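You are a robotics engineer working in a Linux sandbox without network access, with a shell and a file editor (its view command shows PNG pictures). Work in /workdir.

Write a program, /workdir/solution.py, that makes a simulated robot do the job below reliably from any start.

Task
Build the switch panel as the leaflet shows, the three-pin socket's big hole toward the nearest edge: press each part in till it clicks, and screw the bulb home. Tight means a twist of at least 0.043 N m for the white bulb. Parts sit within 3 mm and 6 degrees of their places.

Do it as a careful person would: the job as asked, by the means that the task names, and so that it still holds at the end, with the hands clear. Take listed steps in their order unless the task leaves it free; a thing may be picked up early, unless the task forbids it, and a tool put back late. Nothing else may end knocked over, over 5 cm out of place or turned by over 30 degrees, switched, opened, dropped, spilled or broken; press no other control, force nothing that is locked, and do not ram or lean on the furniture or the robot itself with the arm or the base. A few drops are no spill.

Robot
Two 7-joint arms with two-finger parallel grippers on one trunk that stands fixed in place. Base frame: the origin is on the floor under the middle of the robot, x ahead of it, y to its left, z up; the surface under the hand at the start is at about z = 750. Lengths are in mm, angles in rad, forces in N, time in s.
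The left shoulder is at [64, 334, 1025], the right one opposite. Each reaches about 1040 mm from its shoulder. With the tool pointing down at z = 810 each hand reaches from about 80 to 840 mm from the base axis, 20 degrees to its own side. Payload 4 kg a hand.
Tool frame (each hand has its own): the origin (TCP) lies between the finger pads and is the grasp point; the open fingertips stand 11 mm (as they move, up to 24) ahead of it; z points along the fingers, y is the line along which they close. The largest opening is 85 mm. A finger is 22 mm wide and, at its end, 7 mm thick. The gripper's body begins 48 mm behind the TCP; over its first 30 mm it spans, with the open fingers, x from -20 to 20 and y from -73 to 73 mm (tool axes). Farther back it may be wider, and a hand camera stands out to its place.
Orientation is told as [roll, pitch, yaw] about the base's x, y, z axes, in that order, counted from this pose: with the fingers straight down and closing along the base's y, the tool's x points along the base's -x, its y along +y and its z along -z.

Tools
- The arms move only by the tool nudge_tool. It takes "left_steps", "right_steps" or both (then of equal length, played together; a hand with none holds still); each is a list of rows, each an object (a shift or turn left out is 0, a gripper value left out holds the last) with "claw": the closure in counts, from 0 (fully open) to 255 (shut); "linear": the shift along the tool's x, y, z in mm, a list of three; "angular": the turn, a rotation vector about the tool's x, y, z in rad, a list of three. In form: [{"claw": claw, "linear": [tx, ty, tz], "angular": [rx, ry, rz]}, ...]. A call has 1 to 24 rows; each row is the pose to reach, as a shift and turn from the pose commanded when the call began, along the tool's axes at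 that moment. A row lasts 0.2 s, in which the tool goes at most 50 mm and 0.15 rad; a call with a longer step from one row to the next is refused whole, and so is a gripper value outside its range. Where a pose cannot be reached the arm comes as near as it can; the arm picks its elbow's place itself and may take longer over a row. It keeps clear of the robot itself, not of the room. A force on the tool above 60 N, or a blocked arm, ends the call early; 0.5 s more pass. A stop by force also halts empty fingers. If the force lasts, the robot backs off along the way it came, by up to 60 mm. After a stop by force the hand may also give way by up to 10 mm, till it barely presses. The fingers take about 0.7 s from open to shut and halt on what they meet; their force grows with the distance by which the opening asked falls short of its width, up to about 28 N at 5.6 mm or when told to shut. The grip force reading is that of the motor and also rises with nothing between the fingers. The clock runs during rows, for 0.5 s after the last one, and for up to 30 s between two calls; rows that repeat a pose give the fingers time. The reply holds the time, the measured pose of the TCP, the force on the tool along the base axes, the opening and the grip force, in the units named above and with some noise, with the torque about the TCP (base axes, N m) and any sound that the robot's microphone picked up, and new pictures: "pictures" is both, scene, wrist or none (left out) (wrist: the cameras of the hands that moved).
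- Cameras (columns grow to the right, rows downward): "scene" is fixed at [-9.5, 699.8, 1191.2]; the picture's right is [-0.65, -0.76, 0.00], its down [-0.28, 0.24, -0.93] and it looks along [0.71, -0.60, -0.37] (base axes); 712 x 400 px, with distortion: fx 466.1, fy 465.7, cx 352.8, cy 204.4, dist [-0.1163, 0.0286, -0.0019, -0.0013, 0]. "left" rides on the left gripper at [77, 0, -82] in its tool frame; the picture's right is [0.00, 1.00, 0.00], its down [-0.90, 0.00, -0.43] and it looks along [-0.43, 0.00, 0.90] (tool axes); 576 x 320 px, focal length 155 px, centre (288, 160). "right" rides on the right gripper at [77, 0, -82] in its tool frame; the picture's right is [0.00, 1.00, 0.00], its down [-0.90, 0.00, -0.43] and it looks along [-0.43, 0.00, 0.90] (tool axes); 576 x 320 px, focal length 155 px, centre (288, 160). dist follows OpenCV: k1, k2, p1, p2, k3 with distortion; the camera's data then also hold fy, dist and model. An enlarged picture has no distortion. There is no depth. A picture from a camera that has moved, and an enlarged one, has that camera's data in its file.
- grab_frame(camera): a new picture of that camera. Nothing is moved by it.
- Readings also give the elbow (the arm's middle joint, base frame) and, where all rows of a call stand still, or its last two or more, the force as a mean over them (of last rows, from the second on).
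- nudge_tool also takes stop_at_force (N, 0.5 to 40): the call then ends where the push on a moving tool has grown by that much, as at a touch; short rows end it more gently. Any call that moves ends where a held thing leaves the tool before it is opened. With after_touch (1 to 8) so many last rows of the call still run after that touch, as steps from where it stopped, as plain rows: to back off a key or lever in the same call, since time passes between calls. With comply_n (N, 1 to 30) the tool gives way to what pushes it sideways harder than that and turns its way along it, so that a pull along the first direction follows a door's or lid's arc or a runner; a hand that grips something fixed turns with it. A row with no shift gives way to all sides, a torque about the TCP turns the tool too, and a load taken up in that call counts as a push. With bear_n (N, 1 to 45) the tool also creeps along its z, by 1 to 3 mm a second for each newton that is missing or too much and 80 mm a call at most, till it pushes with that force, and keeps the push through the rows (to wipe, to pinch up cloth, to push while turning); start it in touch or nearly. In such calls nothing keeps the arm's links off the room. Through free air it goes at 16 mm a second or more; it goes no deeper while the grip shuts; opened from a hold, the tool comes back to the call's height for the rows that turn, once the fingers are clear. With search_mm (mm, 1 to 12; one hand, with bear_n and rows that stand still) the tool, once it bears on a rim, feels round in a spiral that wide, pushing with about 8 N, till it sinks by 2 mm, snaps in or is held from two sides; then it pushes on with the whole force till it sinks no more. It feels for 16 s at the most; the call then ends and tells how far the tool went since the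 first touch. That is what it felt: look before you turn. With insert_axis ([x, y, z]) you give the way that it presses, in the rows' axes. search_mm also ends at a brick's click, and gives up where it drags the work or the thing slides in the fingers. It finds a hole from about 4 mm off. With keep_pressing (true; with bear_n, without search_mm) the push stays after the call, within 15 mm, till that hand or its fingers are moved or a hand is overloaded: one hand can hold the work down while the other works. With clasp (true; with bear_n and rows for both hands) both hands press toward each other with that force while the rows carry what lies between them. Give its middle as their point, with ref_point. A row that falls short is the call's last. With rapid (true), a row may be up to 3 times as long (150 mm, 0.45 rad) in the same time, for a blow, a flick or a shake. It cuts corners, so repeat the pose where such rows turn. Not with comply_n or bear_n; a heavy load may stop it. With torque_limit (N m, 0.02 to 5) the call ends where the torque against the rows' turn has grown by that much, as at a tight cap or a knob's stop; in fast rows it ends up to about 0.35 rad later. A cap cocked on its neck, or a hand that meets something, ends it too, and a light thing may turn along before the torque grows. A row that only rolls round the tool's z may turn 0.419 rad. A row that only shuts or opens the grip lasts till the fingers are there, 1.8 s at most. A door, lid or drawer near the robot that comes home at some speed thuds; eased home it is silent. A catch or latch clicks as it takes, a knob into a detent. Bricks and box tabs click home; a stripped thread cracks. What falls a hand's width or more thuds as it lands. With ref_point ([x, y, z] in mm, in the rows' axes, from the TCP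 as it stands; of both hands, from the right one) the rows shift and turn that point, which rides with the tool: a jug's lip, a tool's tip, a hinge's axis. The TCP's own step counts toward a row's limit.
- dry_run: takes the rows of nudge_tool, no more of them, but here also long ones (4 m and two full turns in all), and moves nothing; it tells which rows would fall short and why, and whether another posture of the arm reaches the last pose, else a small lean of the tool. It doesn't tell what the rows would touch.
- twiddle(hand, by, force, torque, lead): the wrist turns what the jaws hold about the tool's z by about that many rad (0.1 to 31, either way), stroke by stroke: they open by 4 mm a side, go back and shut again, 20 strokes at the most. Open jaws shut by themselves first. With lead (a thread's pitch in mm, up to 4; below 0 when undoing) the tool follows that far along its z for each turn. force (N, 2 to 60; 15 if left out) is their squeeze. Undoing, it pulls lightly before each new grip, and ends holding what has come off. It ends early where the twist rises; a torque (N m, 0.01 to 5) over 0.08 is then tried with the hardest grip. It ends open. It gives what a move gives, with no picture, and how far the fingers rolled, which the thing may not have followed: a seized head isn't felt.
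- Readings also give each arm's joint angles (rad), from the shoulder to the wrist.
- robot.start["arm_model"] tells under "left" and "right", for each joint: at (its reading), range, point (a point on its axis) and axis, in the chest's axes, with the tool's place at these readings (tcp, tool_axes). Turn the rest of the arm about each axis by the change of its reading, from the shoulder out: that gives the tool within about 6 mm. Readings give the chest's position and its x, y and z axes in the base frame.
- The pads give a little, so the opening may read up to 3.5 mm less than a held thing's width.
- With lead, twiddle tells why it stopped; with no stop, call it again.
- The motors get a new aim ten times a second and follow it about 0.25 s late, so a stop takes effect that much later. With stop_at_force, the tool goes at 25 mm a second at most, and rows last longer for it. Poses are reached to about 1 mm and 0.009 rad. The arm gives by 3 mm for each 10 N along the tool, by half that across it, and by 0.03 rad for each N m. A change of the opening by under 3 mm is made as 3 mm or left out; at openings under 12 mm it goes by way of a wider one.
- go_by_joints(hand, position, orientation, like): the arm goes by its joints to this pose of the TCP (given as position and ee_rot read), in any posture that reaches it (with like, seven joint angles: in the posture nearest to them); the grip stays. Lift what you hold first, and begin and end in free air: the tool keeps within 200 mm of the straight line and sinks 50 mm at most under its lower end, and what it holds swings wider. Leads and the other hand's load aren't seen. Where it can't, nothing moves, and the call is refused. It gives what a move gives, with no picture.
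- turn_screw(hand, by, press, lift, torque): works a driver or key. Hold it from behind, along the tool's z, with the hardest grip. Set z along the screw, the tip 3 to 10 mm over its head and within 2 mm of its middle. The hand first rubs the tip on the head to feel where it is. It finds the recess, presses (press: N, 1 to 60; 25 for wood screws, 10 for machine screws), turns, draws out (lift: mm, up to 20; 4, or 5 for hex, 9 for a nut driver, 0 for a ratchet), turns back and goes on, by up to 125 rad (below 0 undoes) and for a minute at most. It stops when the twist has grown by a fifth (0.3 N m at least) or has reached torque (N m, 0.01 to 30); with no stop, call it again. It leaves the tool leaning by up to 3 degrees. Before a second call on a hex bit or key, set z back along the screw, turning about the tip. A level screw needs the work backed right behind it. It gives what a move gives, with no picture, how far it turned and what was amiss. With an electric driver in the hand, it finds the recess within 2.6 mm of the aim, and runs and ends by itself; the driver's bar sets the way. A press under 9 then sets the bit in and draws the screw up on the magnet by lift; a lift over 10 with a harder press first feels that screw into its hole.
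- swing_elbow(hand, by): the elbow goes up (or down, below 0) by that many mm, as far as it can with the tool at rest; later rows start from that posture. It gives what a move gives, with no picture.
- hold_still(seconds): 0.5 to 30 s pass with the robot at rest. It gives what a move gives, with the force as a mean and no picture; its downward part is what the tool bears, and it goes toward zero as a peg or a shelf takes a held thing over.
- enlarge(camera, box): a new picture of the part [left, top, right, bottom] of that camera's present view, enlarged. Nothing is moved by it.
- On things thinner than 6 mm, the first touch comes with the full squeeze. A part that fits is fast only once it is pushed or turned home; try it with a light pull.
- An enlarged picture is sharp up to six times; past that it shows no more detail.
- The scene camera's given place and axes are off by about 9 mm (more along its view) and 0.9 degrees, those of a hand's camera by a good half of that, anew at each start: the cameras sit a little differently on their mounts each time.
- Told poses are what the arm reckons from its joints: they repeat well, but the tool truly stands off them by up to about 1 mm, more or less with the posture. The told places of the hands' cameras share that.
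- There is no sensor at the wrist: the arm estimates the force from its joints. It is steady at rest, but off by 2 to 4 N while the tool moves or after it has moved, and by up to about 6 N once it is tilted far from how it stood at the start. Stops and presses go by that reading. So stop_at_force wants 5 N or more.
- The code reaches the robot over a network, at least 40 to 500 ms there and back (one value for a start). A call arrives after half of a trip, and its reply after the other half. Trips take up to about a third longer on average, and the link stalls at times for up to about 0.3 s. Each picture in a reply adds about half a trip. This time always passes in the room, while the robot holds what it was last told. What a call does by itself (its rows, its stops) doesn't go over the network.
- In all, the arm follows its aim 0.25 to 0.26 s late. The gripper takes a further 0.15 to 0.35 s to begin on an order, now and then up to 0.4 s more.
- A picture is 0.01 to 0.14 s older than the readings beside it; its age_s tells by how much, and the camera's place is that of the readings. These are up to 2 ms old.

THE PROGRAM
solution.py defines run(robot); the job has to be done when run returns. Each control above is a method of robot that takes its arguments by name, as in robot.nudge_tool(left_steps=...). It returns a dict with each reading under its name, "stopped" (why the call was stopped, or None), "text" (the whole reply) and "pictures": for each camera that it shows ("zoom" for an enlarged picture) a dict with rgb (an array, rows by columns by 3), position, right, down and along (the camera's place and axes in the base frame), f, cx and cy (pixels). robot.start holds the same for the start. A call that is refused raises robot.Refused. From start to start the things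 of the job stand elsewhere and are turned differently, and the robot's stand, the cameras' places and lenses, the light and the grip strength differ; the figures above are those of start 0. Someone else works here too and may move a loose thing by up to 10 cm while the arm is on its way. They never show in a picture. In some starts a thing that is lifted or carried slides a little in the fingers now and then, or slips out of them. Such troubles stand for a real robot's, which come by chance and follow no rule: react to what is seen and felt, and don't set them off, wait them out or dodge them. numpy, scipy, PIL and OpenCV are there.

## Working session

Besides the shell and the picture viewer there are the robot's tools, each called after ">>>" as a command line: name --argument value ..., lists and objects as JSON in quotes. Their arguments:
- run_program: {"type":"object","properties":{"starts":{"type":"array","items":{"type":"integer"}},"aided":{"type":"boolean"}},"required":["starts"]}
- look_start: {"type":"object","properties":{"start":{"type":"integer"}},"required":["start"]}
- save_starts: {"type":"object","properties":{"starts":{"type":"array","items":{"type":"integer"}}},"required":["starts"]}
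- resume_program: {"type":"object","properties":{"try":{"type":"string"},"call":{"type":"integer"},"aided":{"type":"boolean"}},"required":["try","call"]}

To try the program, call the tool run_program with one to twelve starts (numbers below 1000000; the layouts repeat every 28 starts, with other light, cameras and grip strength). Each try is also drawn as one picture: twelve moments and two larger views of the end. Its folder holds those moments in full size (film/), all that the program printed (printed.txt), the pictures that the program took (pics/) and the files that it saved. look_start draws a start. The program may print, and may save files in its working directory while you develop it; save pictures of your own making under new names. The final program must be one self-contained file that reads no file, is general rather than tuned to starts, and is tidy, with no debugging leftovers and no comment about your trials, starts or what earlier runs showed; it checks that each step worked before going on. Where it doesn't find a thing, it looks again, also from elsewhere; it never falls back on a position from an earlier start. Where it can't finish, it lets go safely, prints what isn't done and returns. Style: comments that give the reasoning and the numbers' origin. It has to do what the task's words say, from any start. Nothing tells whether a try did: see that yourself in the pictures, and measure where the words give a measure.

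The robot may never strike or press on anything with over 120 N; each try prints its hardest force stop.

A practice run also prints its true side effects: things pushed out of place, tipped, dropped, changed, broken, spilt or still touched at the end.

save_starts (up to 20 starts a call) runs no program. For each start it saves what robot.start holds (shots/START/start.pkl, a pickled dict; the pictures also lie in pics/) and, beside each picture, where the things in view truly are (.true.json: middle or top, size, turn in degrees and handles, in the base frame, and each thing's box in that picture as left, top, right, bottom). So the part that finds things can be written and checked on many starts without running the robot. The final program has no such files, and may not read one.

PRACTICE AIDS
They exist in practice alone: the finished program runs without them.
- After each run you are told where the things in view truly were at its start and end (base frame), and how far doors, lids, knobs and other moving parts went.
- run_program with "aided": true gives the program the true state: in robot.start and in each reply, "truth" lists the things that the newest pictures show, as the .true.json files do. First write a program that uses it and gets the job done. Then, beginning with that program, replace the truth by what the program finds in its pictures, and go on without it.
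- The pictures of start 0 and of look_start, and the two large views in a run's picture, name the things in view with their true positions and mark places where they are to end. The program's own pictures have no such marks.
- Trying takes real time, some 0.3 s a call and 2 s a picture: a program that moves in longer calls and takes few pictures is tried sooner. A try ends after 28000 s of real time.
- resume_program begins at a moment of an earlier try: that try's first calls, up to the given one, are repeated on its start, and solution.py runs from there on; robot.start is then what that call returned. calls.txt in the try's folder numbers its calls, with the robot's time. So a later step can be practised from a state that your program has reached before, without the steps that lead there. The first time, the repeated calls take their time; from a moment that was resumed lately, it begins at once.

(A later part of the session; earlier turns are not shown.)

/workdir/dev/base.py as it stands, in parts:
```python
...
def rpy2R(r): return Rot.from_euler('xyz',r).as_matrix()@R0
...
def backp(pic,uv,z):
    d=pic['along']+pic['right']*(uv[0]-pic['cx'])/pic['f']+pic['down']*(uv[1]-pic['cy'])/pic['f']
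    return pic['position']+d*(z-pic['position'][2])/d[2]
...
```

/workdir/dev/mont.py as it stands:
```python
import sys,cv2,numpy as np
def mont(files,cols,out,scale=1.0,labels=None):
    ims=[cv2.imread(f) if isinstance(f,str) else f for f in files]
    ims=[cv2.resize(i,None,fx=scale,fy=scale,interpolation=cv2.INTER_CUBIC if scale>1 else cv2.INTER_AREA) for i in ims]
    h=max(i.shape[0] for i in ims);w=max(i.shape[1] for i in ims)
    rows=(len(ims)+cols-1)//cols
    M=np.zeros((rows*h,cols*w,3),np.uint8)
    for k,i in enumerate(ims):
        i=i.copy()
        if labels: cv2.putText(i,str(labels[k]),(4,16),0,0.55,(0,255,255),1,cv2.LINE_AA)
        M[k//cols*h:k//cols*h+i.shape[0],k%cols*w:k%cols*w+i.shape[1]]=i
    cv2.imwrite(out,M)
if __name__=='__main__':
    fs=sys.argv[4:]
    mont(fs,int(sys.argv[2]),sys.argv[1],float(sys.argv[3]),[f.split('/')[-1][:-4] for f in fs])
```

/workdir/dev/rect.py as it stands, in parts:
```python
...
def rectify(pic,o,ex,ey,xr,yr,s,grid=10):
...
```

View /workdir/view/a.png

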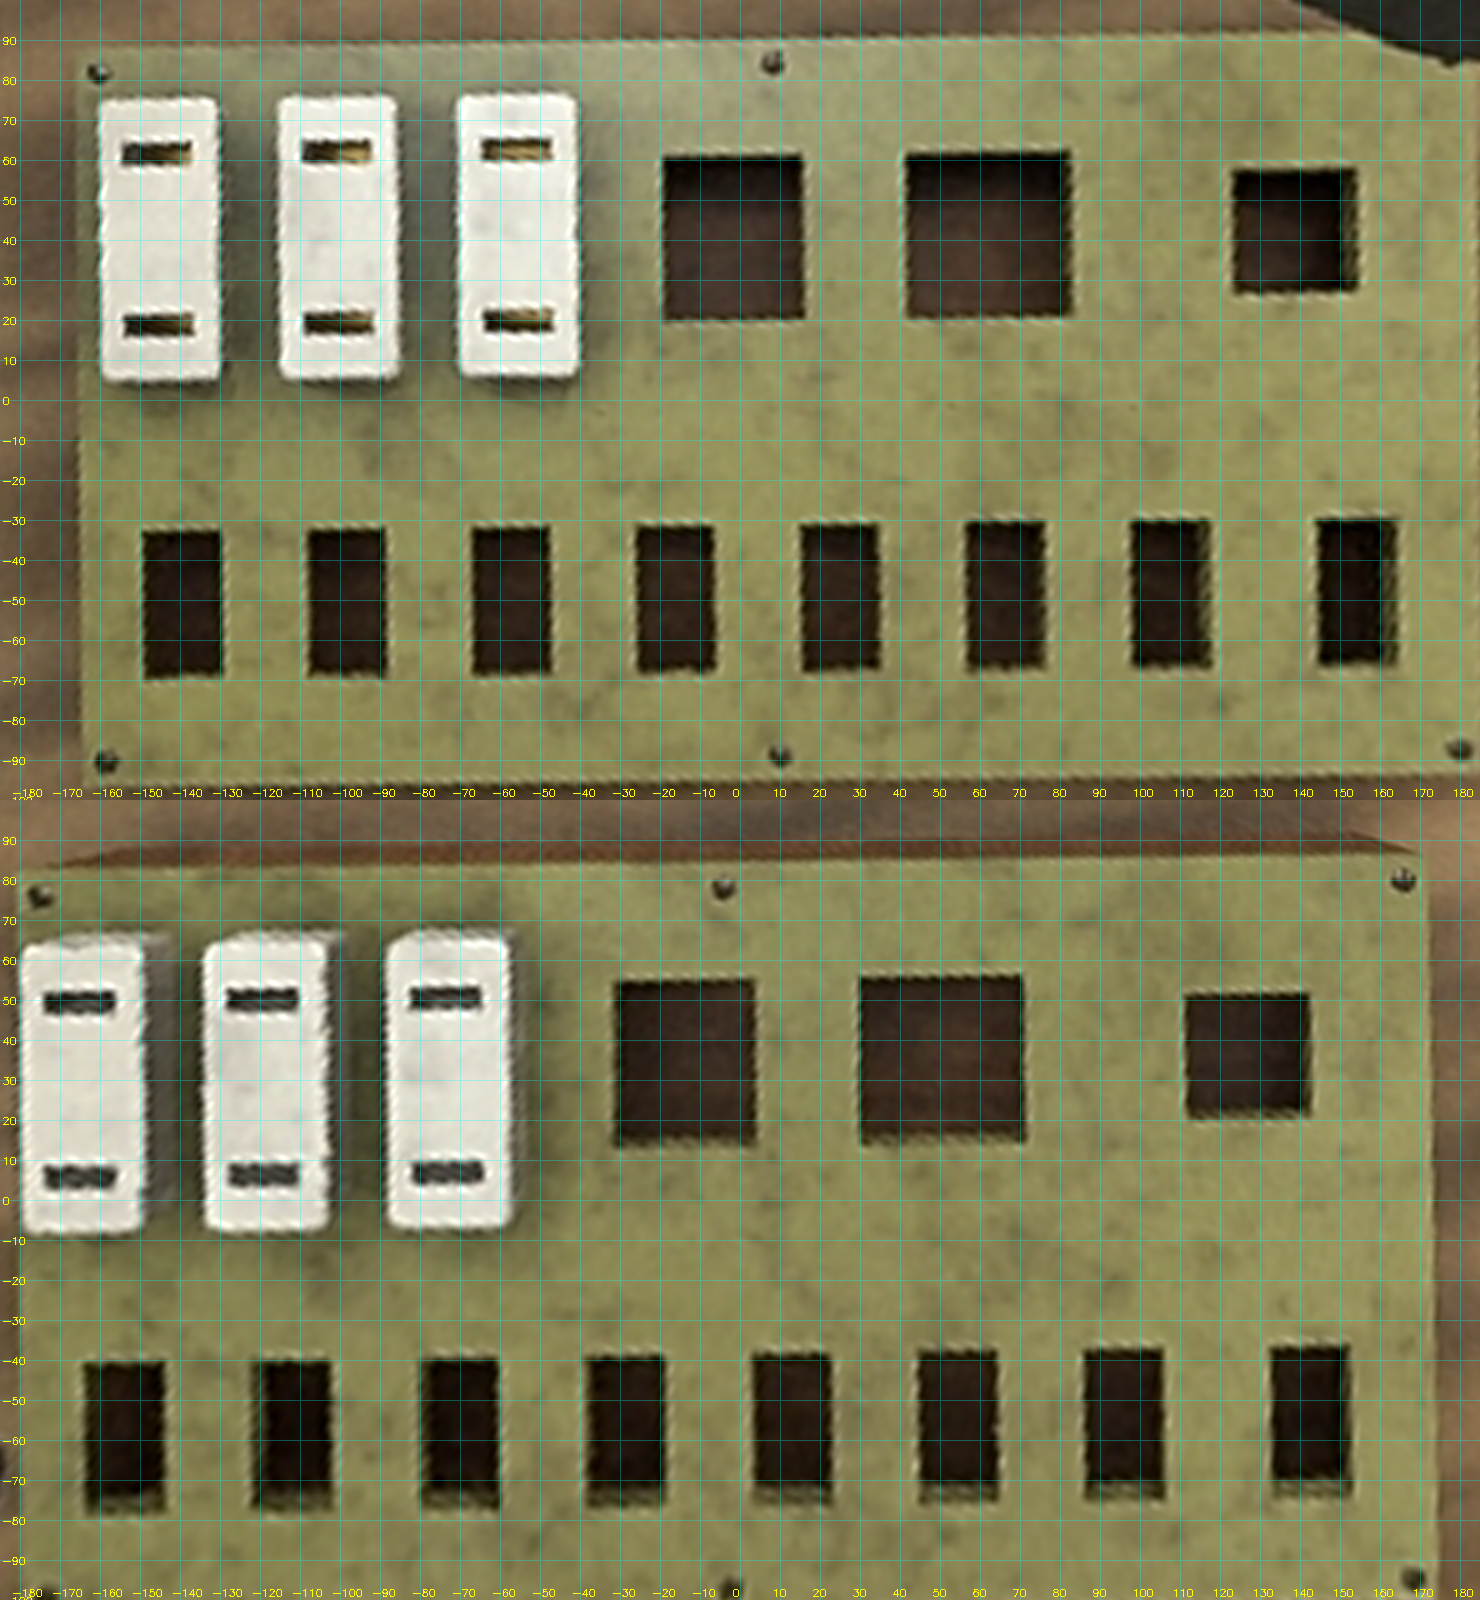

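```bash
mkdir -p /workdir/src; cd /workdir; cat > src/10_geom.py <<'E'
import cv2
import numpy as np
from scipy import ndimage
from scipy.spatial import ConvexHull
from scipy.spatial.transform import Rotation

# ----------------------------------------------------------------------------------------------
# Poses: 4 x 4 matrices, in mm
# ----------------------------------------------------------------------------------------------

X, Y, Z = np.eye(3)


def pose(place=(0, 0, 0), axes=None):
    T = np.eye(4)
    T[:3, 3] = place
    if axes is not None:
        T[:3, :3] = axes
    return T


def turn(vector):
    """The pose that turns by a rotation vector."""
    return pose(axes=cv2.Rodrigues(np.array(vector, float))[0])


def twist(six):
    """The pose made of a shift (first three) and a rotation vector (last three)."""
    return pose(six[:3]) @ turn(six[3:])


def untwist(T):
    return np.r_[T[:3, 3], Rotation.from_matrix(T[:3, :3]).as_rotvec()]


def inverse(T):
    out = np.zeros_like(T)
    out[..., :3, :3] = np.swapaxes(T[..., :3, :3], -1, -2)
    out[..., :3, 3] = -np.einsum("...ij,...j->...i", out[..., :3, :3], T[..., :3, 3])
    out[..., 3, 3] = 1
    return out


def apply(T, points):
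    return np.asarray(points, float) @ T[:3, :3].T + T[:3, 3]


def shifted(T, by):
    """T moved by a vector of the base frame."""
    out = T.copy()
    out[..., :3, 3] += by
    return out


def unit(v):
    return v / np.maximum(np.linalg.norm(v, axis=-1, keepdims=True), 1e-9)


def angle_between(a, b):
    return np.arccos(np.clip(np.sum(unit(a) * unit(b), axis=-1), -1, 1))


def gap(A, B):
    """Distance (mm) and angle (rad) between two poses."""
    six = untwist(inverse(A) @ B)
    return np.linalg.norm(six[:3]), np.linalg.norm(six[3:])


# ----------------------------------------------------------------------------------------------
# Shapes: every thing is a few convex solids, each of one colour
# ----------------------------------------------------------------------------------------------

class Solid:
    """The convex hull of some points. A mark is a film on a face: a hole or a screw head. Of a
    sunk mark (a cut-out) only the near rim is sharp, as one sees the lit wall under the far one."""

    def __init__(self, points, colour, mark=False, sunk=False):
        hull = ConvexHull(points)
        self.colour, self.mark, self.sunk = colour, mark, sunk
        self.points = hull.points[hull.vertices]
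        self.low, self.high = self.points.min(0), self.points.max(0)
        self.centre = (self.low + self.high) / 2
        self.radius = np.linalg.norm(self.points - self.centre, axis=1).max()
        self.planes, face = np.unique(hull.equations.round(5) + 0.0, axis=0, return_inverse=True)
        edges = np.array([(*np.delete(hull.simplices[i], k), face[i], face[j])
                          for i, others in enumerate(hull.neighbors)
                          for k, j in enumerate(others) if i < j and face[i] != face[j]])
        self.ends, self.sides = hull.points[edges[:, :2]], edges[:, 2:]

    def depth(self, origin, rays):
        """How far each unit ray goes from origin till it meets the solid (inf if it misses)."""
        out = np.full(len(rays), np.inf)
        to_centre = self.centre - origin
        near = np.flatnonzero(to_centre @ to_centre - (rays @ to_centre) ** 2 <= self.radius ** 2)
        if len(near):
            slope = rays[near] @ self.planes[:, :3].T
            slope[slope == 0] = 1e-12
            t = -(self.planes[:, :3] @ origin + self.planes[:, 3]) / slope
            enter = np.where(slope < 0, t, -np.inf).max(1)
            hit = (enter < np.where(slope > 0, t, np.inf).min(1)) & (enter > 0)
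            out[near[hit]] = enter[hit]
        return out

    def outline(self, eye):
        """The edges that bound the solid as seen from eye."""
        facing = self.planes[:, :3] @ eye + self.planes[:, 3] > 0
        ends = self.ends[facing[self.sides[:, 0]] != facing[self.sides[:, 1]]]
        if self.sunk:
            middle = ends.mean(1)
            ends = ends[np.sum((middle - self.centre)[:, :2] * (eye - middle)[:, :2], axis=1) > 0]
        return ends


def oblong(width, length, radius=0.0, at=(0, 0)):
    """The outline of a rectangle with round corners; a circle if the radius is half of both."""
    steps = 1 if radius <= 0 else 4 if radius < 4 else 7 if radius < 12 else 11
    a = np.linspace(0, np.pi / 2, steps)
    corner = np.c_[width / 2 - radius * (1 - np.cos(a)), length / 2 - radius * (1 - np.sin(a))]
    return np.concatenate([corner * s for s in ((1, 1), (-1, 1), (-1, -1), (1, -1))]) + at


def ring(outline, z):
    return np.c_[outline, np.full(len(outline), z)]


def slab(colour, width, length, z0, z1, radius=0.0, bevel=(0, 0), at=(0, 0), **kind):
    """An upright prism with round corners whose lower and upper rims are bevelled."""
    levels = ((z0, bevel[0]), (z0 + bevel[0], 0), (z1 - bevel[1], 0), (z1, bevel[1]))
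    return Solid(np.concatenate([ring(oblong(width - 2 * b, length - 2 * b, max(radius - b, 0), at), z)
                                 for z, b in levels]), colour, **kind)


def rod(colour, diameter, z0, z1, bevel=(0, 0), at=(0, 0), **kind):
    return slab(colour, diameter, diameter, z0, z1, diameter / 2, bevel, at, **kind)


def lathe(colour, profile, at=(0, 0)):
    """A solid of revolution from (z, diameter) pairs."""
    return Solid(np.concatenate([ring(oblong(d, d, d / 2, at), z) for z, d in profile]), colour)


def spot(colour, diameter, z, at=(0, 0)):
    return rod(colour, diameter, z, z + 0.05, at=at, mark=True)


def cut_out(width, length, z, at):
    return slab("dark", width, length, z, z + 0.05, at=at, mark=True, sunk=True)


def cast(scene, eye, rays):
    """For rays from eye into a scene of (solids, pose) pairs: the depth of the first hit, the number
    of the pair that is hit there (-1 if none) and the number of its colour."""
    depth = np.full(len(rays), np.inf)
    body, colour = np.full(len(rays), -1), np.full(len(rays), -1)
    for number, (solids, T) in enumerate(scene):
        origin, local = apply(inverse(T), eye), rays @ T[:3, :3]
        for solid in solids:
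            d = solid.depth(origin, local)
            nearer = d < depth
            if nearer.any():
                depth[nearer], body[nearer], colour[nearer] = d[nearer], number, COLOURS.index(solid.colour)
    return depth, body, colour

E
cat > dev/pm.py <<'E'
# parametric models for measuring
COLOURS=["wood","olive","white","beige","grey","dark","brown","red","green","blue","brass","steel"]
DIM=dict(
 panel=dict(H=43,fb=12,fw=28,fl=66,f0=-142,fp=42,fy=42,sw=16.5,sl=5,sp=20,sy=-45,s0=-144,sd=40,s7=140,hw=19.5,hl=35.5,x3=-10,w3=34.5,l3=39.5,xr=52,wr=40,lr=40,xh=126,wh=30,uy=42),
 switch=dict(W=24,L=57,t=6,r=2.5,b=0.8,bw=18,bl=34,bd=18,bb=1.0,sc=23.5,sd=4.4,rw=13,rl=25,rh=12),
 red=dict(W=24,L=57,t=6,r=2.5,b=0.8,bw=18,bl=34,bd=18,bb=1.0,sc=23.5,sd=4.4,rw=14,rl=28,rh=11),
 s2=dict(W=24,L=57,t=6,r=2.5,b=0.8,bw=18,bl=34,bd=18,bb=1.0,sc=23.5,sd=4.4,hp=9.5,hd=5.8),
 s3=dict(W=40,L=57,t=6,r=2.5,b=0.8,bw=33,bl=38,bd=18,bb=1.0,sc=23.5,sd=4.4,hp=9.5,hd=5.8,hy=-10,ey=11,ed=7.8),
 reg=dict(W=48,L=57,t=6,r=2.5,b=0.8,bw=38,bl=38,bd=18,bb=1.0,sc=23.5,sd=4.4,pd=6,ph=17),
 holder=dict(D=54,t=8,b=1,bw=28.5,bd=18,bb=1,cd=37,ch=26,cb=1,hd=29),
 knob=dict(D=28,H=17,b=2,b0=0.5),
 fuse=dict(W=24,L=60,t=8,r=3,b=1.5,hw=16,hl=38,hh=22,hr=4,hb=2,bw=14,bt=3.5,bd=12,bp=20,bb=1),
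 green=dict(W=18,L=38,H=24,b=2.5,b0=2.5,pd=5,pl=12,pp=9.5),
 black=dict(nw=8,ny=20,sw=17.5,s1=-3,s2=-13,bw=13,by=-18,H=22,b=2,b0=1,pl=12,pd=5,ed=7,hp=9.5,hy=-10,ey=11,dy=0),
 bulb=dict(D=45,zc=52,cd=26.5,ch=21,nd=27,tip=10,tz=4),
)
def build(k,**o):
    d=type('d',(),{**DIM[k],**o})
    def module(col):
        return [slab(col,d.W,d.L,0,d.t,d.r,(d.b,d.b)),slab('dark',d.bw,d.bl,-d.bd,0,1.0,(d.bb,0))]+[spot('dark',d.sd,d.t+0.3,(0,s*d.sc)) for s in(1,-1)]
    if k=='panel':
        S=[slab('olive',340,180,-0.3,0),slab('brown',339,179,-d.H,-4)]
        S+=[cut_out(d.hw,d.hl,0,(x,d.sy)) for x in [d.s0+d.sd*i for i in range(7)]+[d.s7]]
        S+=[cut_out(d.w3,d.l3,0,(d.x3,d.uy)),cut_out(d.wr,d.lr,0,(d.xr,d.uy)),cut_out(d.wh,d.wh,0,(d.xh,d.uy))]
        for i in range(3):
            x=d.f0+d.fp*i
            S+=[slab('white',d.fw,d.fl,0,d.fb,3,(0,1),(x,d.fy))]+[slab('dark',d.sw,d.sl,d.fb,d.fb+0.05,at=(x,d.fy+s*d.sp),mark=True) for s in(1,-1)]
        return S
    if k=='switch': return module('white')+[slab('white',d.rw,d.rl,d.t,d.rh)]
    if k=='red': return module('red')+[slab('red',d.rw,d.rl,d.t,d.rh,2,(0,1))]
    if k=='s2': return module('beige')+[spot('dark',d.hd,d.t,(0,s*d.hp)) for s in(1,-1)]
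    if k=='s3': return module('beige')+[spot('dark',d.hd,d.t,(s*d.hp,d.hy)) for s in(1,-1)]+[spot('dark',d.ed,d.t,(0,d.ey))]
    if k=='reg': return module('grey')+[rod('steel',d.pd,d.t,d.ph,(0,1))]
    if k=='holder': return [rod('brown',d.D,0,d.t,(d.b,d.b)),slab('dark',d.bw,d.bw,-d.bd,0,1,(d.bb,0)),rod('brown',d.cd,d.t,d.ch,(0,d.cb)),spot('dark',d.hd,d.ch)]
    if k=='knob': return [rod('blue',d.D,0,d.H,(d.b0,d.b))]
    if k=='fuse': return [slab('white',d.W,d.L,0,d.t,d.r,(d.b,d.b)),slab('white',d.hw,d.hl,d.t,d.hh,d.hr,(d.hb,d.hb))]+[slab('brass',d.bw,d.bt,-d.bd,0,0,(d.bb,0),(0,s*d.bp)) for s in(1,-1)]
    pin=lambda D,at: lathe('brass',[(-d.pl,D*0.3),(-d.pl+D*0.15,D*0.72),(-d.pl+D/2,D),(0,D)],at)
    if k=='green': return [slab('green',d.W,d.L,0,d.H,d.W/2,(d.b0,d.b))]+[pin(d.pd,(0,s*d.pp)) for s in(1,-1)]
    if k=='black':
        o=np.array([(d.nw,d.ny),(d.sw,d.s1),(d.sw,d.s2),(d.bw,d.by)]);o=np.r_[o,o*(-1,1)]
        ins=lambda b:o-b*np.array([(.7,1),(1,.2),(1,-.4),(.4,-1),(-.7,1),(-1,.2),(-1,-.4),(-.4,-1)])
        return [Solid(np.r_[ring(ins(d.b0),0),ring(o,d.b0),ring(o,d.H-d.b),ring(ins(d.b),d.H)],'dark'),spot('white',5,d.H+0.3,(0,d.dy)),pin(d.ed,(0,d.ey))]+[pin(d.pd,(s*d.hp,d.hy)) for s in(1,-1)]
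    if k=='bulb':
        return [lathe('white',[(d.ch,d.nd)]+[(d.zc+d.D/2*np.sin(a),d.D*np.cos(a)) for a in np.radians(np.arange(-30,90,10))]),lathe('steel',[(0,d.tip),(d.tz,d.cd),(d.ch,d.cd)])]
E
python3 - <<'E'
import pickle,sys
sys.path.insert(0,'dev')
from base import *
np.set_printoptions(precision=4)
for s in range(4):
  st=pickle.load(open(f'shots/{s}/start.pkl','rb'))
  for h in('left','right'):
    p=st['pictures'][h];R=rpy2R(st[h+'_ee_rot']);print(R.T@(p['position']-st[h+'_position']),R.T@p['along'],R.T@p['right'])
log=pickle.load(open('dev/log19.pkl','rb'))
for n,h,(P,R),p in log[:40:5]: print(R.T@(p['position']-P),R.T@p['along'],R.T@p['right'],p['f'],p['cx'],p['cy'])
E
python3 - <<'E'
import sys,pickle
sys.path.insert(0,'/workdir/dev')
from rect import *
log=pickle.load(open('/workdir/dev/log19.pkl','rb'))
def top(i,z,a=0):
    p=log[i][3];o=backp(p,(288,160),z);a=np.radians(a);print(i,o)
    return rectify(p,o,[np.cos(a),np.sin(a),0],[-np.sin(a),np.cos(a),0],(-42,42),(-42,42),6)
mont([top(7,782,90+3),top(11,774,13),top(15,762,90+16),top(33,770,-47),top(37,770,152),top(4,765),top(20,770),top(24,774,38)],4,'/workdir/view/a.png')
E
```

```text
[ 76.7  -0.6 -80.9] [-0.4299  0.0007  0.9029] [ 0.0011  1.     -0.0002]
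[ 76.6933   0.3687 -81.2854] [-0.429   0.0013  0.9034] [ 0.0018  1.     -0.0006]
[ 77.0385  -0.1456 -81.0542] [-0.4291 -0.0017  0.9034] [-0.0009  1.      0.0015]
[ 76.6   0.5 -81.1] [-0.4301 -0.0007  0.9028] [0.0004 1.     0.001 ]
[ 77.5   0.4 -80.7] [-0.4301  0.0001  0.9028] [-0.0003  1.     -0.0003]
[ 76.4386  -0.8    -80.753 ] [-0.429   0.0006  0.9033] [-0.0005  1.     -0.0009]
[ 76.2395   0.3853 -80.9536] [-0.4303 -0.0005  0.9028] [-0.0008  1.      0.0003]
[ 77.9631  -0.5065 -81.0434] [-0.4309 -0.0011  0.9023] [-0.0015  1.      0.0005]
[ 76.2604   0.163  -81.5066] [-0.4301  0.0014  0.9028] [-0.0002  0.9999 -0.0016] 217.3 288.0 160.0
[ 76.6884   0.7925 -81.3682] [-0.4262 -0.0009  0.9046] [0.0004 1.     0.0012] 932.7 246.0 139.0
[ 77.1134   0.5098 -80.8461] [-0.43    0.0013  0.9028] [ 0.0007  1.     -0.0012] 777.2 270.5 250.0
[ 76.9187   0.4436 -80.942 ] [-0.4296 -0.0001  0.903 ] [-0.0007  1.     -0.0002] 777.2 290.5 160.0
[ 76.7738   0.5233 -80.9531] [-0.4298  0.      0.903 ] [-0.0005  1.     -0.0003] 621.8 288.0 160.0
[ 76.7788   0.3071 -81.1323] [-0.4288  0.002   0.9034] [ 0.0028  1.     -0.0008] 466.3 285.0 160.0
[ 77.7646   0.1131 -81.7464] [-0.4304 -0.001   0.9026] [0.0001 0.9999 0.0012] 771.9 288.0 160.0
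[ 76.5294   0.0113 -80.6042] [-0.4315 -0.0002  0.9021] [0.0004 1.     0.0004] 777.2 290.5 160.0
7 [ 418.64 -308.87  782.  ]
11 [ 408.16 -378.58  774.  ]
15 [ 536.72 -471.65  762.  ]
33 [516.96 324.48 770.  ]
37 [536.75 222.43 770.  ]
4 [ 521.15 -271.43  765.  ]
20 [ 641.55 -435.42  770.  ]
24 [ 626.81 -322.57  774.  ]
```

View /workdir/view/a.png

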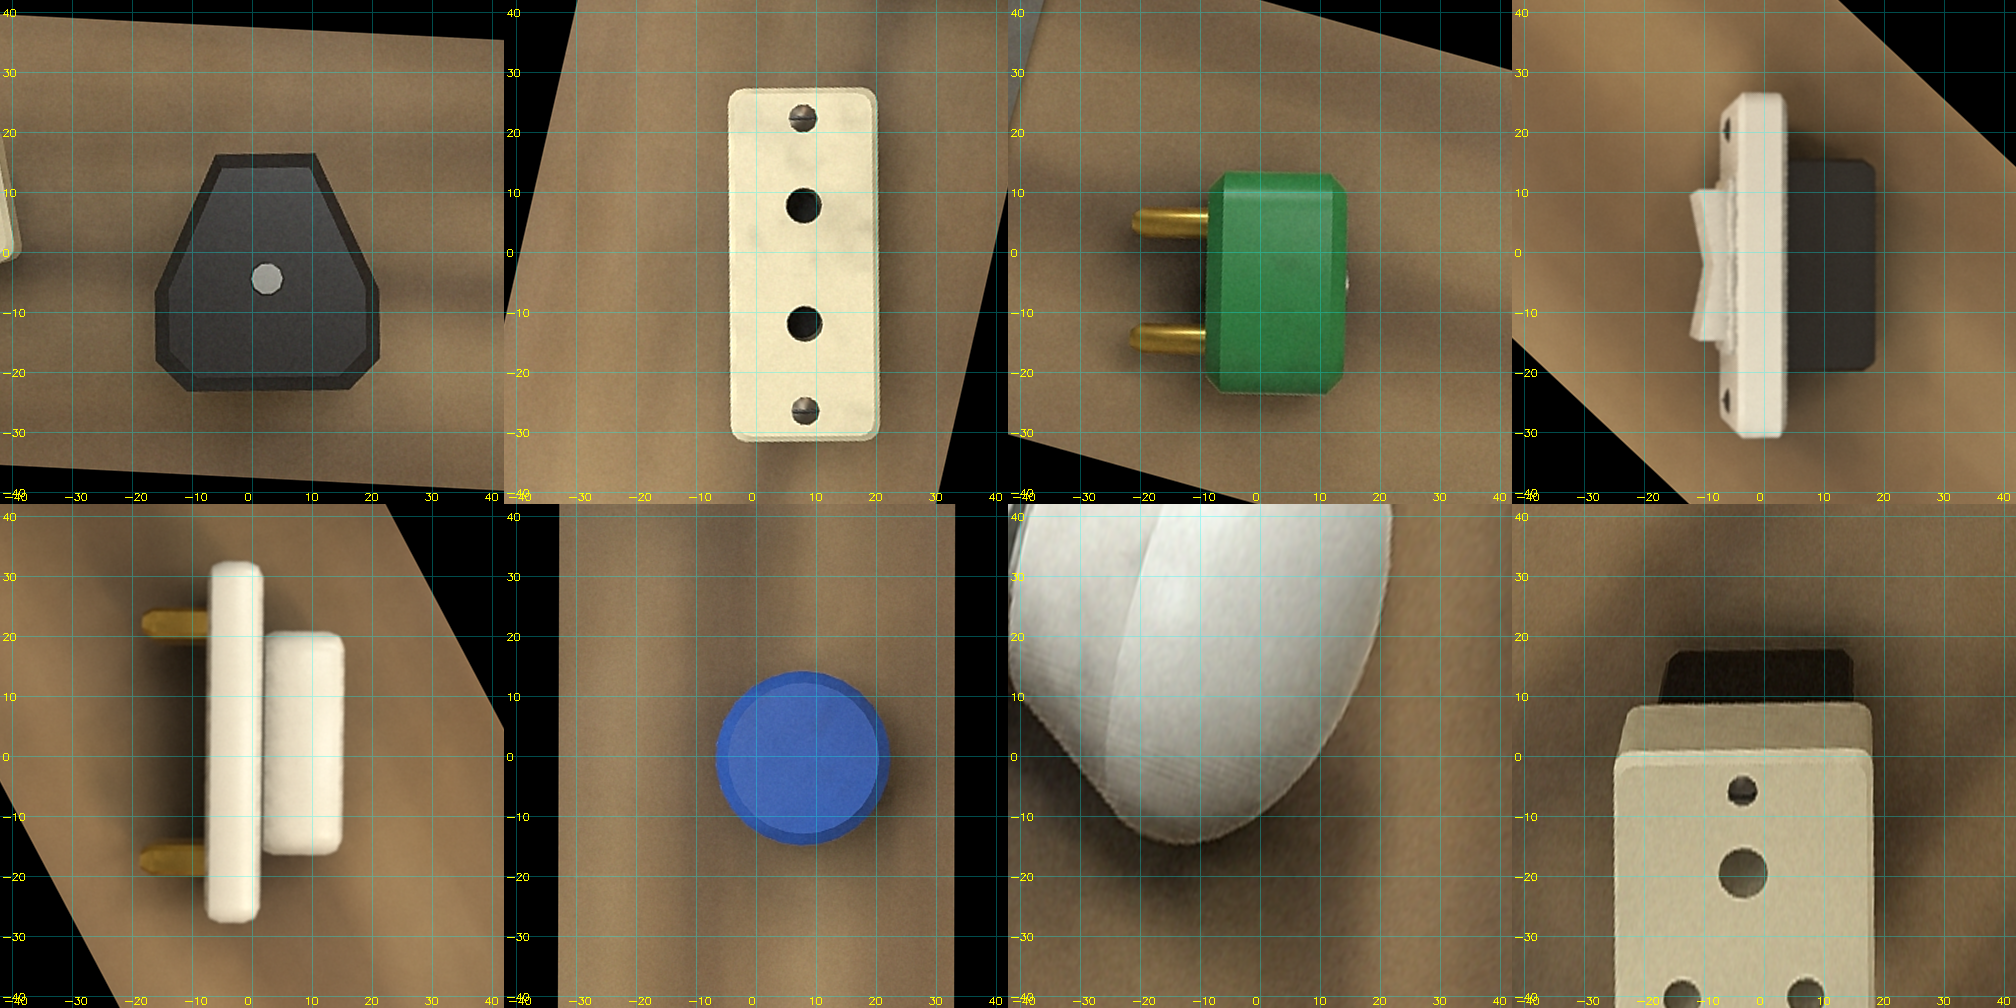

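```bash
cd /workdir; cat > src/30_vision.py <<'E'
# ----------------------------------------------------------------------------------------------
# Pictures: colours, and fitting a shape's outline to them
# ----------------------------------------------------------------------------------------------

def tones(rgb):
    """Log red/green, log blue/green and log green: shade and exposure change only the last.
    The 8 keeps the grain of black pixels from looking like colour."""
    v = np.log(np.asarray(rgb, np.float32) + 8)
    return np.stack([v[..., 0] - v[..., 1], v[..., 2] - v[..., 1], v[..., 1]], -1)


def colour_odds(rgb):
    """For balanced colours, the probability of each of COLOURS (last axis)."""
    t = tones(rgb)
    flat = t.reshape(-1, 3)
    out = np.zeros((len(flat), len(COLOURS)), np.float32)
    for name, mean, spread in PALETTE:
        d = (flat - np.float32(mean)) / np.float32(spread)
        # Student's t rather than a Gaussian, for glints and for mixed pixels along edges.
        out[:, COLOURS.index(name)] += (1 + np.einsum("ij,ij->i", d, d) / 7) ** -5 / np.prod(spread)
    out += 1e-9
    return (out / out.sum(1, keepdims=True)).reshape(*t.shape[:-1], -1)


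def balance(rgb, gains):
    """The gains that give the table's wood and the panel's olive their reference colours. The
    cameras set their exposure anew for each picture, so only the hue of the old gains is trusted."""
    pixels = rgb[::6, ::6].reshape(-1, 3).astype(np.float32)
    references = np.array([WOOD, OLIVE], np.float32)
    for _ in range(3):
        off = tones(pixels * gains)[:, None] - tones(references)
        miss = np.hypot(off[..., 0] / 0.07, off[..., 1] / 0.13) + np.abs(off[..., 2]) / 1.5
        alike = miss.min(1) < 1.4
        if alike.sum() < 150:
            break
        ratio = references[miss.argmin(1)[alike]] / np.maximum(pixels[alike], 1)
        level = np.median(ratio[:, 1])
        gains = level * np.median(ratio / ratio[:, 1:2], axis=0)
    return gains


class View:
    """A picture with its camera. told is the camera's pose by the arm's reckoning, and mount the
    correction of it. Pixel (0, 0) has its middle at 0.5, 0.5."""

    def __init__(self, picture, gains, mount=np.eye(4)):
        axes = np.array([picture[k] for k in ("right", "down", "along")], float).T
        self.told = pose(picture["position"], Rotation.from_matrix(axes).as_matrix())
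        self.f, self.centre = picture["f"], np.array([picture["cx"], picture["cy"]])
        self.size = np.array(picture["rgb"].shape[1::-1])
        self.raw, self.gains = picture["rgb"], balance(picture["rgb"], gains)
        self.fingers = []
        self.remount(mount)

    def remount(self, mount):
        self.camera = self.told @ mount
        self.eye = self.camera[:3, 3]

    def project(self, points):
        c = (points - self.eye) @ self.camera[:3, :3]
        return self.centre + self.f * c[..., :2] / np.maximum(c[..., 2:], 1e-3)

    def rays(self, uv):
        return unit(np.concatenate([(uv - self.centre) / self.f, np.ones_like(uv[..., :1])], -1)) @ self.camera[:3, :3].T

    def on_level(self, uv, z):
        rays = self.rays(np.asarray(uv, float))
        return self.eye + rays * (z - self.eye[2]) / np.minimum(rays[..., 2:], -1e-3)

    def inside(self, uv, margin=1.0):
        return np.all((uv > margin) & (uv < self.size - margin), axis=-1)

    def pixel(self, point):
        """The size in mm of a pixel at this point."""
        return max((point - self.eye) @ self.camera[:3, 2], 1.0) / self.f

    def colours(self, uv):
        """Balanced colours at a two-dimensional array of pixel positions."""
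        at = (uv - 0.5).astype(np.float32)
        rgb = cv2.remap(self.raw.astype(np.float32), at[..., 0], at[..., 1], cv2.INTER_LINEAR,
                        borderMode=cv2.BORDER_REPLICATE)
        return rgb * self.gains.astype(np.float32)


def outline_samples(view, solids, T, others, count=260):
    """Points along the visible outlines of a thing at pose T where two colours meet: the points, the
    outward normals in the picture, the colours inside and outside (-1: unknown), the solids' numbers."""
    eye = apply(inverse(T), view.eye)
    lines = [solid.outline(eye) for solid in solids]
    owner = np.repeat(np.arange(len(solids)), [len(line) for line in lines])
    ends = apply(T, np.concatenate(lines))
    ahead = (ends - view.eye) @ view.camera[:3, 2]
    ends, owner = ends[ahead.min(1) > 15], owner[ahead.min(1) > 15]
    flat = view.project(ends)
    length = np.linalg.norm(flat[:, 1] - flat[:, 0], axis=1)
    # Lines that run far out of the picture would use up all the samples.
    shown = np.mean([view.inside(flat[:, 0] * s + flat[:, 1] * (1 - s)) for s in (0.1, 0.3, 0.5, 0.7, 0.9)], axis=0)
    length = np.where(shown > 0, np.minimum(length, 3000), 0)
    total = np.cumsum(length)
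    if not len(total) or total[-1] < 10:
        return None
    spacing = max(2.0, length @ shown / count)
    along = np.arange(spacing / 2, total[-1], spacing)
    line = np.searchsorted(total, along)
    share = ((total[line] - along) / length[line])[:, None]
    points, owner = ends[line, 0] * share + ends[line, 1] * (1 - share), owner[line]
    uv = view.project(points)
    normal = unit(flat[line, 1] - flat[line, 0])[:, ::-1] * (1, -1)
    middles = view.project(apply(T, [solid.centre for solid in solids]))
    normal *= np.sign(np.sum(normal * (uv - middles[owner]), axis=1))[:, None]
    keep = view.inside(uv, 3)
    points, owner, uv, normal = points[keep], owner[keep], uv[keep], normal[keep]
    # What lies just inside and just outside each point tells whether it is hidden or has no contrast.
    scene = [(solids, T)] + list(others) + view.fingers
    depth, body, colour = (a.reshape(3, -1) for a in cast(
        scene, view.eye, view.rays(np.concatenate([uv - 0.7 * normal, uv + 0.7 * normal, uv + 2.5 * normal]))))
    own = np.array([COLOURS.index(solid.colour) for solid in solids])[owner]
    distance = np.linalg.norm(points - view.eye, axis=1)
    keep = (body[0] == 0) & (colour[0] == own) & (colour[1] != own) & (colour[2] != own)
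    keep &= np.all((body[1:] <= 0) | (depth[1:] > distance - 1), axis=0)
    keep &= depth[0] > distance - 12
    if keep.sum() < 4:
        return None
    return points[keep], normal[keep], own[keep], colour[1][keep], owner[keep]


def find_edges(view, uv, normal, inner, outer, reach):
    """Along each normal, within reach pixels, the step from the inner colour to the outer one:
    its offset and how sure it is (0 to 1)."""
    step = max(1.0, reach / 8)
    n, side = int(np.ceil(reach / step)), 3
    offsets = np.arange(-n - side, n + side + 1) * step
    line = uv[:, None] + normal[:, None] * offsets[:, None]
    across = (normal[:, ::-1] * (1, -1))[:, None]
    rgb = sum(view.colours(line + k * across) for k in (-1, 0, 1)) / 3
    odds = colour_odds(rgb)
    rows = np.arange(len(uv))
    like_inner = np.einsum("ijk,ik->ij", odds, ALIKE[inner])
    middle = np.arange(side, side + 2 * n + 1)
    before = np.maximum(like_inner[:, middle - 2], like_inner[:, middle - 3])
    after = np.minimum(like_inner[:, middle + 2], like_inner[:, middle + 3])
    slope = np.linalg.norm(rgb[:, 2:] - rgb[:, :-2], axis=2)
    slope = np.pad(slope, ((0, 0), (1, 1)))
    strength = slope[:, middle] / (slope[:, middle] + 25)
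    sure = strength * (0.05 + 0.95 * before) * (0.1 + 0.9 * (1 - after))
    peak = (slope[:, middle] >= slope[:, middle - 1]) & (slope[:, middle] >= slope[:, middle + 1])
    best = np.argmax(sure * peak * (1 - 0.4 * (offsets[middle] / (n * step)) ** 2), axis=1)
    a, b, c = (slope[rows, middle[best] + k] for k in (-1, 0, 1))
    fraction = np.clip(0.5 * (c - a) / np.maximum(2 * b - a - c, 1e-6), -0.5, 0.5)
    return offsets[middle[best]] + step * fraction, (sure * peak)[rows, best]


def edge_equations(view, solids, T, others, reach, count=260):
    """The linear equations that the picture sets for a twist of the thing in base axes about its
    origin: rows (px per mm and per rad), offsets (px) and weights."""
    samples = outline_samples(view, solids, T, others, count)
    if samples is None:
        return np.zeros((0, 6)), np.zeros(0), np.zeros(0)
    points, normal, inner, outer, _ = samples
    uv = view.project(points)
    offset, sure = find_edges(view, uv, normal, inner, outer, reach)
    depth = (points - view.eye) @ view.camera[:3, 2]
    push = np.c_[normal * view.f, -np.sum(normal * (uv - view.centre), axis=1)] / depth[:, None] @ view.camera[:3, :3].T
    return np.c_[push, np.cross(points - T[:3, 3], push)], offset, sure


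def robust_solve(rows, offset, sure, stiffness, pull, scale):
    """Least squares with a prior (stiffness, pulling to pull) that gives stray edges ever less weight."""
    step = np.zeros(rows.shape[1])
    for width in (4 * scale, 2 * scale, scale, scale):
        w = sure / (1 + ((offset - rows @ step) / width) ** 2) / max(width, 1.0) ** 2
        step = np.linalg.solve((rows.T * w) @ rows + stiffness, (rows.T * w) @ offset + stiffness @ pull)
    return step


def fit(views, solids, T, others=(), sigma=(20,) * 3 + (0.5,) * 3, axes=np.eye(3), reach=3.0, count=260):
    """Move a thing from pose T till its outlines lie on the pictures' edges. sigma tells how far T may
    be off (mm and rad, along axes), and reach (mm) how far to look at first. Gives the pose and the
    share of the outline that was found."""
    start = T
    frame = np.kron(np.eye(2), axes)
    # Neighbouring samples share their errors, so the prior counts as if there were a tenth as many.
    stiffness = 10 * frame @ np.diag(np.array(sigma, float) ** -2) @ frame.T
    first = max(reach / np.mean([view.pixel(T[:3, 3]) for view in views]), 3.0)
    plan = list(np.geomspace(first, 3.0, 2 + int(1.5 * np.log2(first / 3))))
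    for pixels in plan + [3.0]:
        rows, offset, sure = (np.concatenate(a) for a in zip(*(
            edge_equations(view, solids, T, others, pixels, count) for view in views)))
        if len(rows) < 12:
            return T, 0.0
        back = np.r_[start[:3, 3] - T[:3, 3], Rotation.from_matrix(start[:3, :3] @ T[:3, :3].T).as_rotvec()]
        step = robust_solve(rows, offset, sure, stiffness, back, max(0.6, pixels / 6))
        T = pose(T[:3, 3] + step[:3], turn(step[3:])[:3, :3] @ T[:3, :3])
    return T, float(np.mean((np.abs(offset - rows @ step) < 1.5) & (sure > 0.12)))

E
cat > dev/pal0.py <<'E'
WOOD=(140,105,70); OLIVE=(140,136,82)
PALETTE=[("wood",(0.27,-0.37,4.65),(0.045,0.08,0.35)),("olive",(0.03,-0.46,4.9),(0.04,0.1,0.3)),("white",(0.04,-0.06,5.3),(0.04,0.08,0.22)),("beige",(0.05,-0.22,5.25),(0.03,0.06,0.2)),
("grey",(0.0,0.0,4.85),(0.04,0.07,0.25)),("dark",(0.1,-0.08,3.6),(0.12,0.12,0.4)),("brown",(0.5,-0.25,4.0),(0.1,0.1,0.35)),("red",(1.2,0,3.8),(0.25,0.15,0.35)),("green",(-0.7,-0.55,4.7),(0.2,0.15,0.35)),
("blue",(-0.45,0.55,4.5),(0.2,0.15,0.35)),("brass",(0.3,-1.0,4.5),(0.1,0.25,0.4)),("steel",(0.07,-0.1,4.7),(0.06,0.1,0.4))]
ALIKE=np.eye(len(COLOURS),dtype=np.float32)
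for g in (("white","beige","grey","steel"),("dark","brown")):
    for a in g:
        for b in g: ALIKE[COLOURS.index(a),COLOURS.index(b)]=1
E
cat > dev/meas.py <<'E'
import sys,pickle,time
sys.path.insert(0,'/workdir/dev')
for f in ['src/10_geom.py','dev/pm.py','dev/pal0.py','src/30_vision.py']: exec(open('/workdir/'+f).read())
from mont import mont
from scipy.optimize import least_squares
np.set_printoptions(precision=3,suppress=True,linewidth=160)
def overlay(view,items,scale=1,crop=None):
    im=cv2.resize(view.raw[...,::-1],None,fx=scale,fy=scale,interpolation=cv2.INTER_CUBIC)
    for i,(solids,T) in enumerate(items):
        s=outline_samples(view,solids,T,items[:i]+items[i+1:],500)
        if s is None: continue
        for u in view.project(s[0])*scale: cv2.circle(im,(int(u[0]*16-8),int(u[1]*16-8)),10,(255,0,255),-1,cv2.LINE_AA,4)
    if crop:
        c=view.project(items[0][1][:3,3])*scale; x=int(np.clip(c[0]-crop//2,0,max(0,im.shape[1]-crop)));y=int(np.clip(c[1]-crop//2,0,max(0,im.shape[0]-crop)))
        im=im[y:y+crop,x:x+crop]
    return im
def polydist(view,solid,T,uv):
    h=cv2.convexHull(view.project(apply(T,solid.points)).astype(np.float32),returnPoints=False)[:,0]
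    p=view.project(apply(T,solid.points))[h]
    e=np.roll(p,-1,0)-p; ok=np.linalg.norm(e,axis=1)>1e-2; n=unit(e[ok])[:,::-1]*(1,-1); p=p[ok]
    n*=np.sign(np.sum(n*(p-p.mean(0)),1))[:,None]
    return (uv@n.T-np.sum(n*p,1)).max(1)
def bundle(kind,groups,free,reach=(6,4,3),jit=0.7,verbose=True,others=None):
    """groups: list of [views, T]; each view may be off by jit mm"""
    for R in reach:
        S=build(kind);obs=[]
        for g,(views,T) in enumerate(groups):
            for v in views:
                s=outline_samples(v,S,T,[],900 if kind=='panel' else 400)
                if s is None: continue
                uv=v.project(s[0]);o,w=find_edges(v,uv,s[1],s[2],s[3],R);k=w>0.12
                obs.append((g,v,(uv+s[1]*o[:,None])[k],s[4][k],w[k]))
        x0=np.r_[[DIM[kind][f] for f in free],np.zeros(6*len(groups)+6*len(obs))];nf=len(free)
        cache={}
        def res(x):
            key=tuple(x[:nf])
            if key not in cache: cache[key]=build(kind,**dict(zip(free,x)))
            S=cache[key];out=[]
            for j,(g,v,uv,own,w) in enumerate(obs):
                a=x[nf+6*g:][:6]*[1,1,1,.01,.01,.01];b=x[nf+6*len(groups)+6*j:][:6]
                bb=b*[1,1,1,.01,.01,.01]
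                kk=(key,j,tuple(a),tuple(b))
                if kk not in cache:
                    T=groups[g][1]@twist(a)@twist(bb);r=np.zeros(len(uv))
                    for s in np.unique(own): r[own==s]=polydist(v,S[s],T,uv[own==s])
                    cache[kk]=r*np.sqrt(w)
                out+=[cache[kk],b/[jit,jit,jit,.3,.3,.3]*0.5]
            return np.concatenate(out+[(x[:nf]-x0[:nf])*0.2])
        def jac(x):
            r=res(x);return np.stack([(res(x+0.02*e)-r)/0.02 for e in np.eye(len(x))],1)
        sol=least_squares(res,x0,jac,loss='cauchy',f_scale=0.6,max_nfev=8)
        DIM[kind].update(zip(free,sol.x[:nf]))
        for g in range(len(groups)): groups[g][1]=groups[g][1]@twist(sol.x[nf+6*g:][:6]*[1,1,1,.01,.01,.01])
    if verbose: print(kind,{f:round(float(DIM[kind][f]),2) for f in free},'med',np.median(np.abs(sol.fun)).round(2))
    return [(v,groups[g][1]@twist(sol.x[nf+6*len(groups)+6*j:][:6]*[1,1,1,.01,.01,.01])) for j,(g,v,*_) in enumerate(obs)]
def handeye(views,solids,T,mount=np.eye(4),reach=(8,5,3,3)):
    """views of one hand -> mount, pose"""
    for R in reach:
        A=[];B=[];W=[]
        for v in views:
            v.remount(mount)
            rows,o,w=edge_equations(v,solids,T,[],R,600)
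            F=rows[:,:3];M=rows[:,3:]+np.cross(T[:3,3]-v.eye,F);C=v.camera[:3,:3]
            A.append(np.c_[rows,-F@C,-M@C]);B.append(o);W.append(w)
        A,B,W=map(np.concatenate,(A,B,W))
        st=robust_solve(A,B,W,np.diag([1e-3]*6+[.1]*3+[1e4]*3),np.r_[np.zeros(6),-untwist(mount)],max(.6,R/5))
        T=pose(T[:3,3]+st[:3],turn(st[3:6])[:3,:3]@T[:3,:3]);mount=mount@twist(st[6:])
    for v in views: v.remount(mount)
    return mount,T
E
cat > dev/m1.py <<'E'
exec(open('/workdir/dev/meas.py').read())
log=pickle.load(open('dev/log19.pkl','rb'))
V=[View(l[3],np.ones(3)) for l in log]
print([v.gains.round(2).tolist() for v in V[::3]])
T=pose([484,-16,793])@turn([0,0,np.radians(74)])
S=build('panel');ims=[]
for v in V[:4]:
    t=time.time();Ti,q=fit([v],S,T,reach=14,sigma=(10,10,10,.01,.01,.02),count=500);print(q,untwist(inverse(T)@Ti),time.time()-t)
    ims.append(overlay(v,[(S,Ti)],1.6))
mont(ims,2,'view/a.png')
E
python3 dev/m1.py
```

```text
[[1.0700000524520874, 0.9900000095367432, 0.9200000166893005], [1.0299999713897705, 0.949999988079071, 0.8899999856948853], [1.2599999904632568, 1.1699999570846558, 1.100000023841858], [1.2300000190734863, 1.1299999952316284, 1.0399999618530273], [1.2100000381469727, 1.1200000047683716, 1.059999942779541], [1.100000023841858, 1.0, 0.9200000166893005], [1.100000023841858, 1.0099999904632568, 0.949999988079071], [1.2400000095367432, 1.1399999856948853, 1.0800000429153442], [1.2599999904632568, 1.1699999570846558, 1.1100000143051147], [1.2599999904632568, 1.1699999570846558, 1.1100000143051147], [1.1699999570846558, 1.0800000429153442, 1.0099999904632568], [1.0499999523162842, 1.0, 0.9599999785423279], [1.0099999904632568, 0.9599999785423279, 0.949999988079071], [1.1299999952316284, 1.0800000429153442, 1.059999942779541]]
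0.7011173184357542 [ 7.114 -1.938  7.481  0.    -0.003  0.01 ] 0.026806354522705078
0.74 [ 1.52  -0.086  9.15  -0.002 -0.004  0.011] 0.026378154754638672
0.7573529411764706 [-3.1   -2.83  12.183  0.004  0.001  0.013] 0.026102781295776367
0.751207729468599 [-2.934  0.06  11.531 -0.    -0.002  0.014] 0.026618242263793945
```

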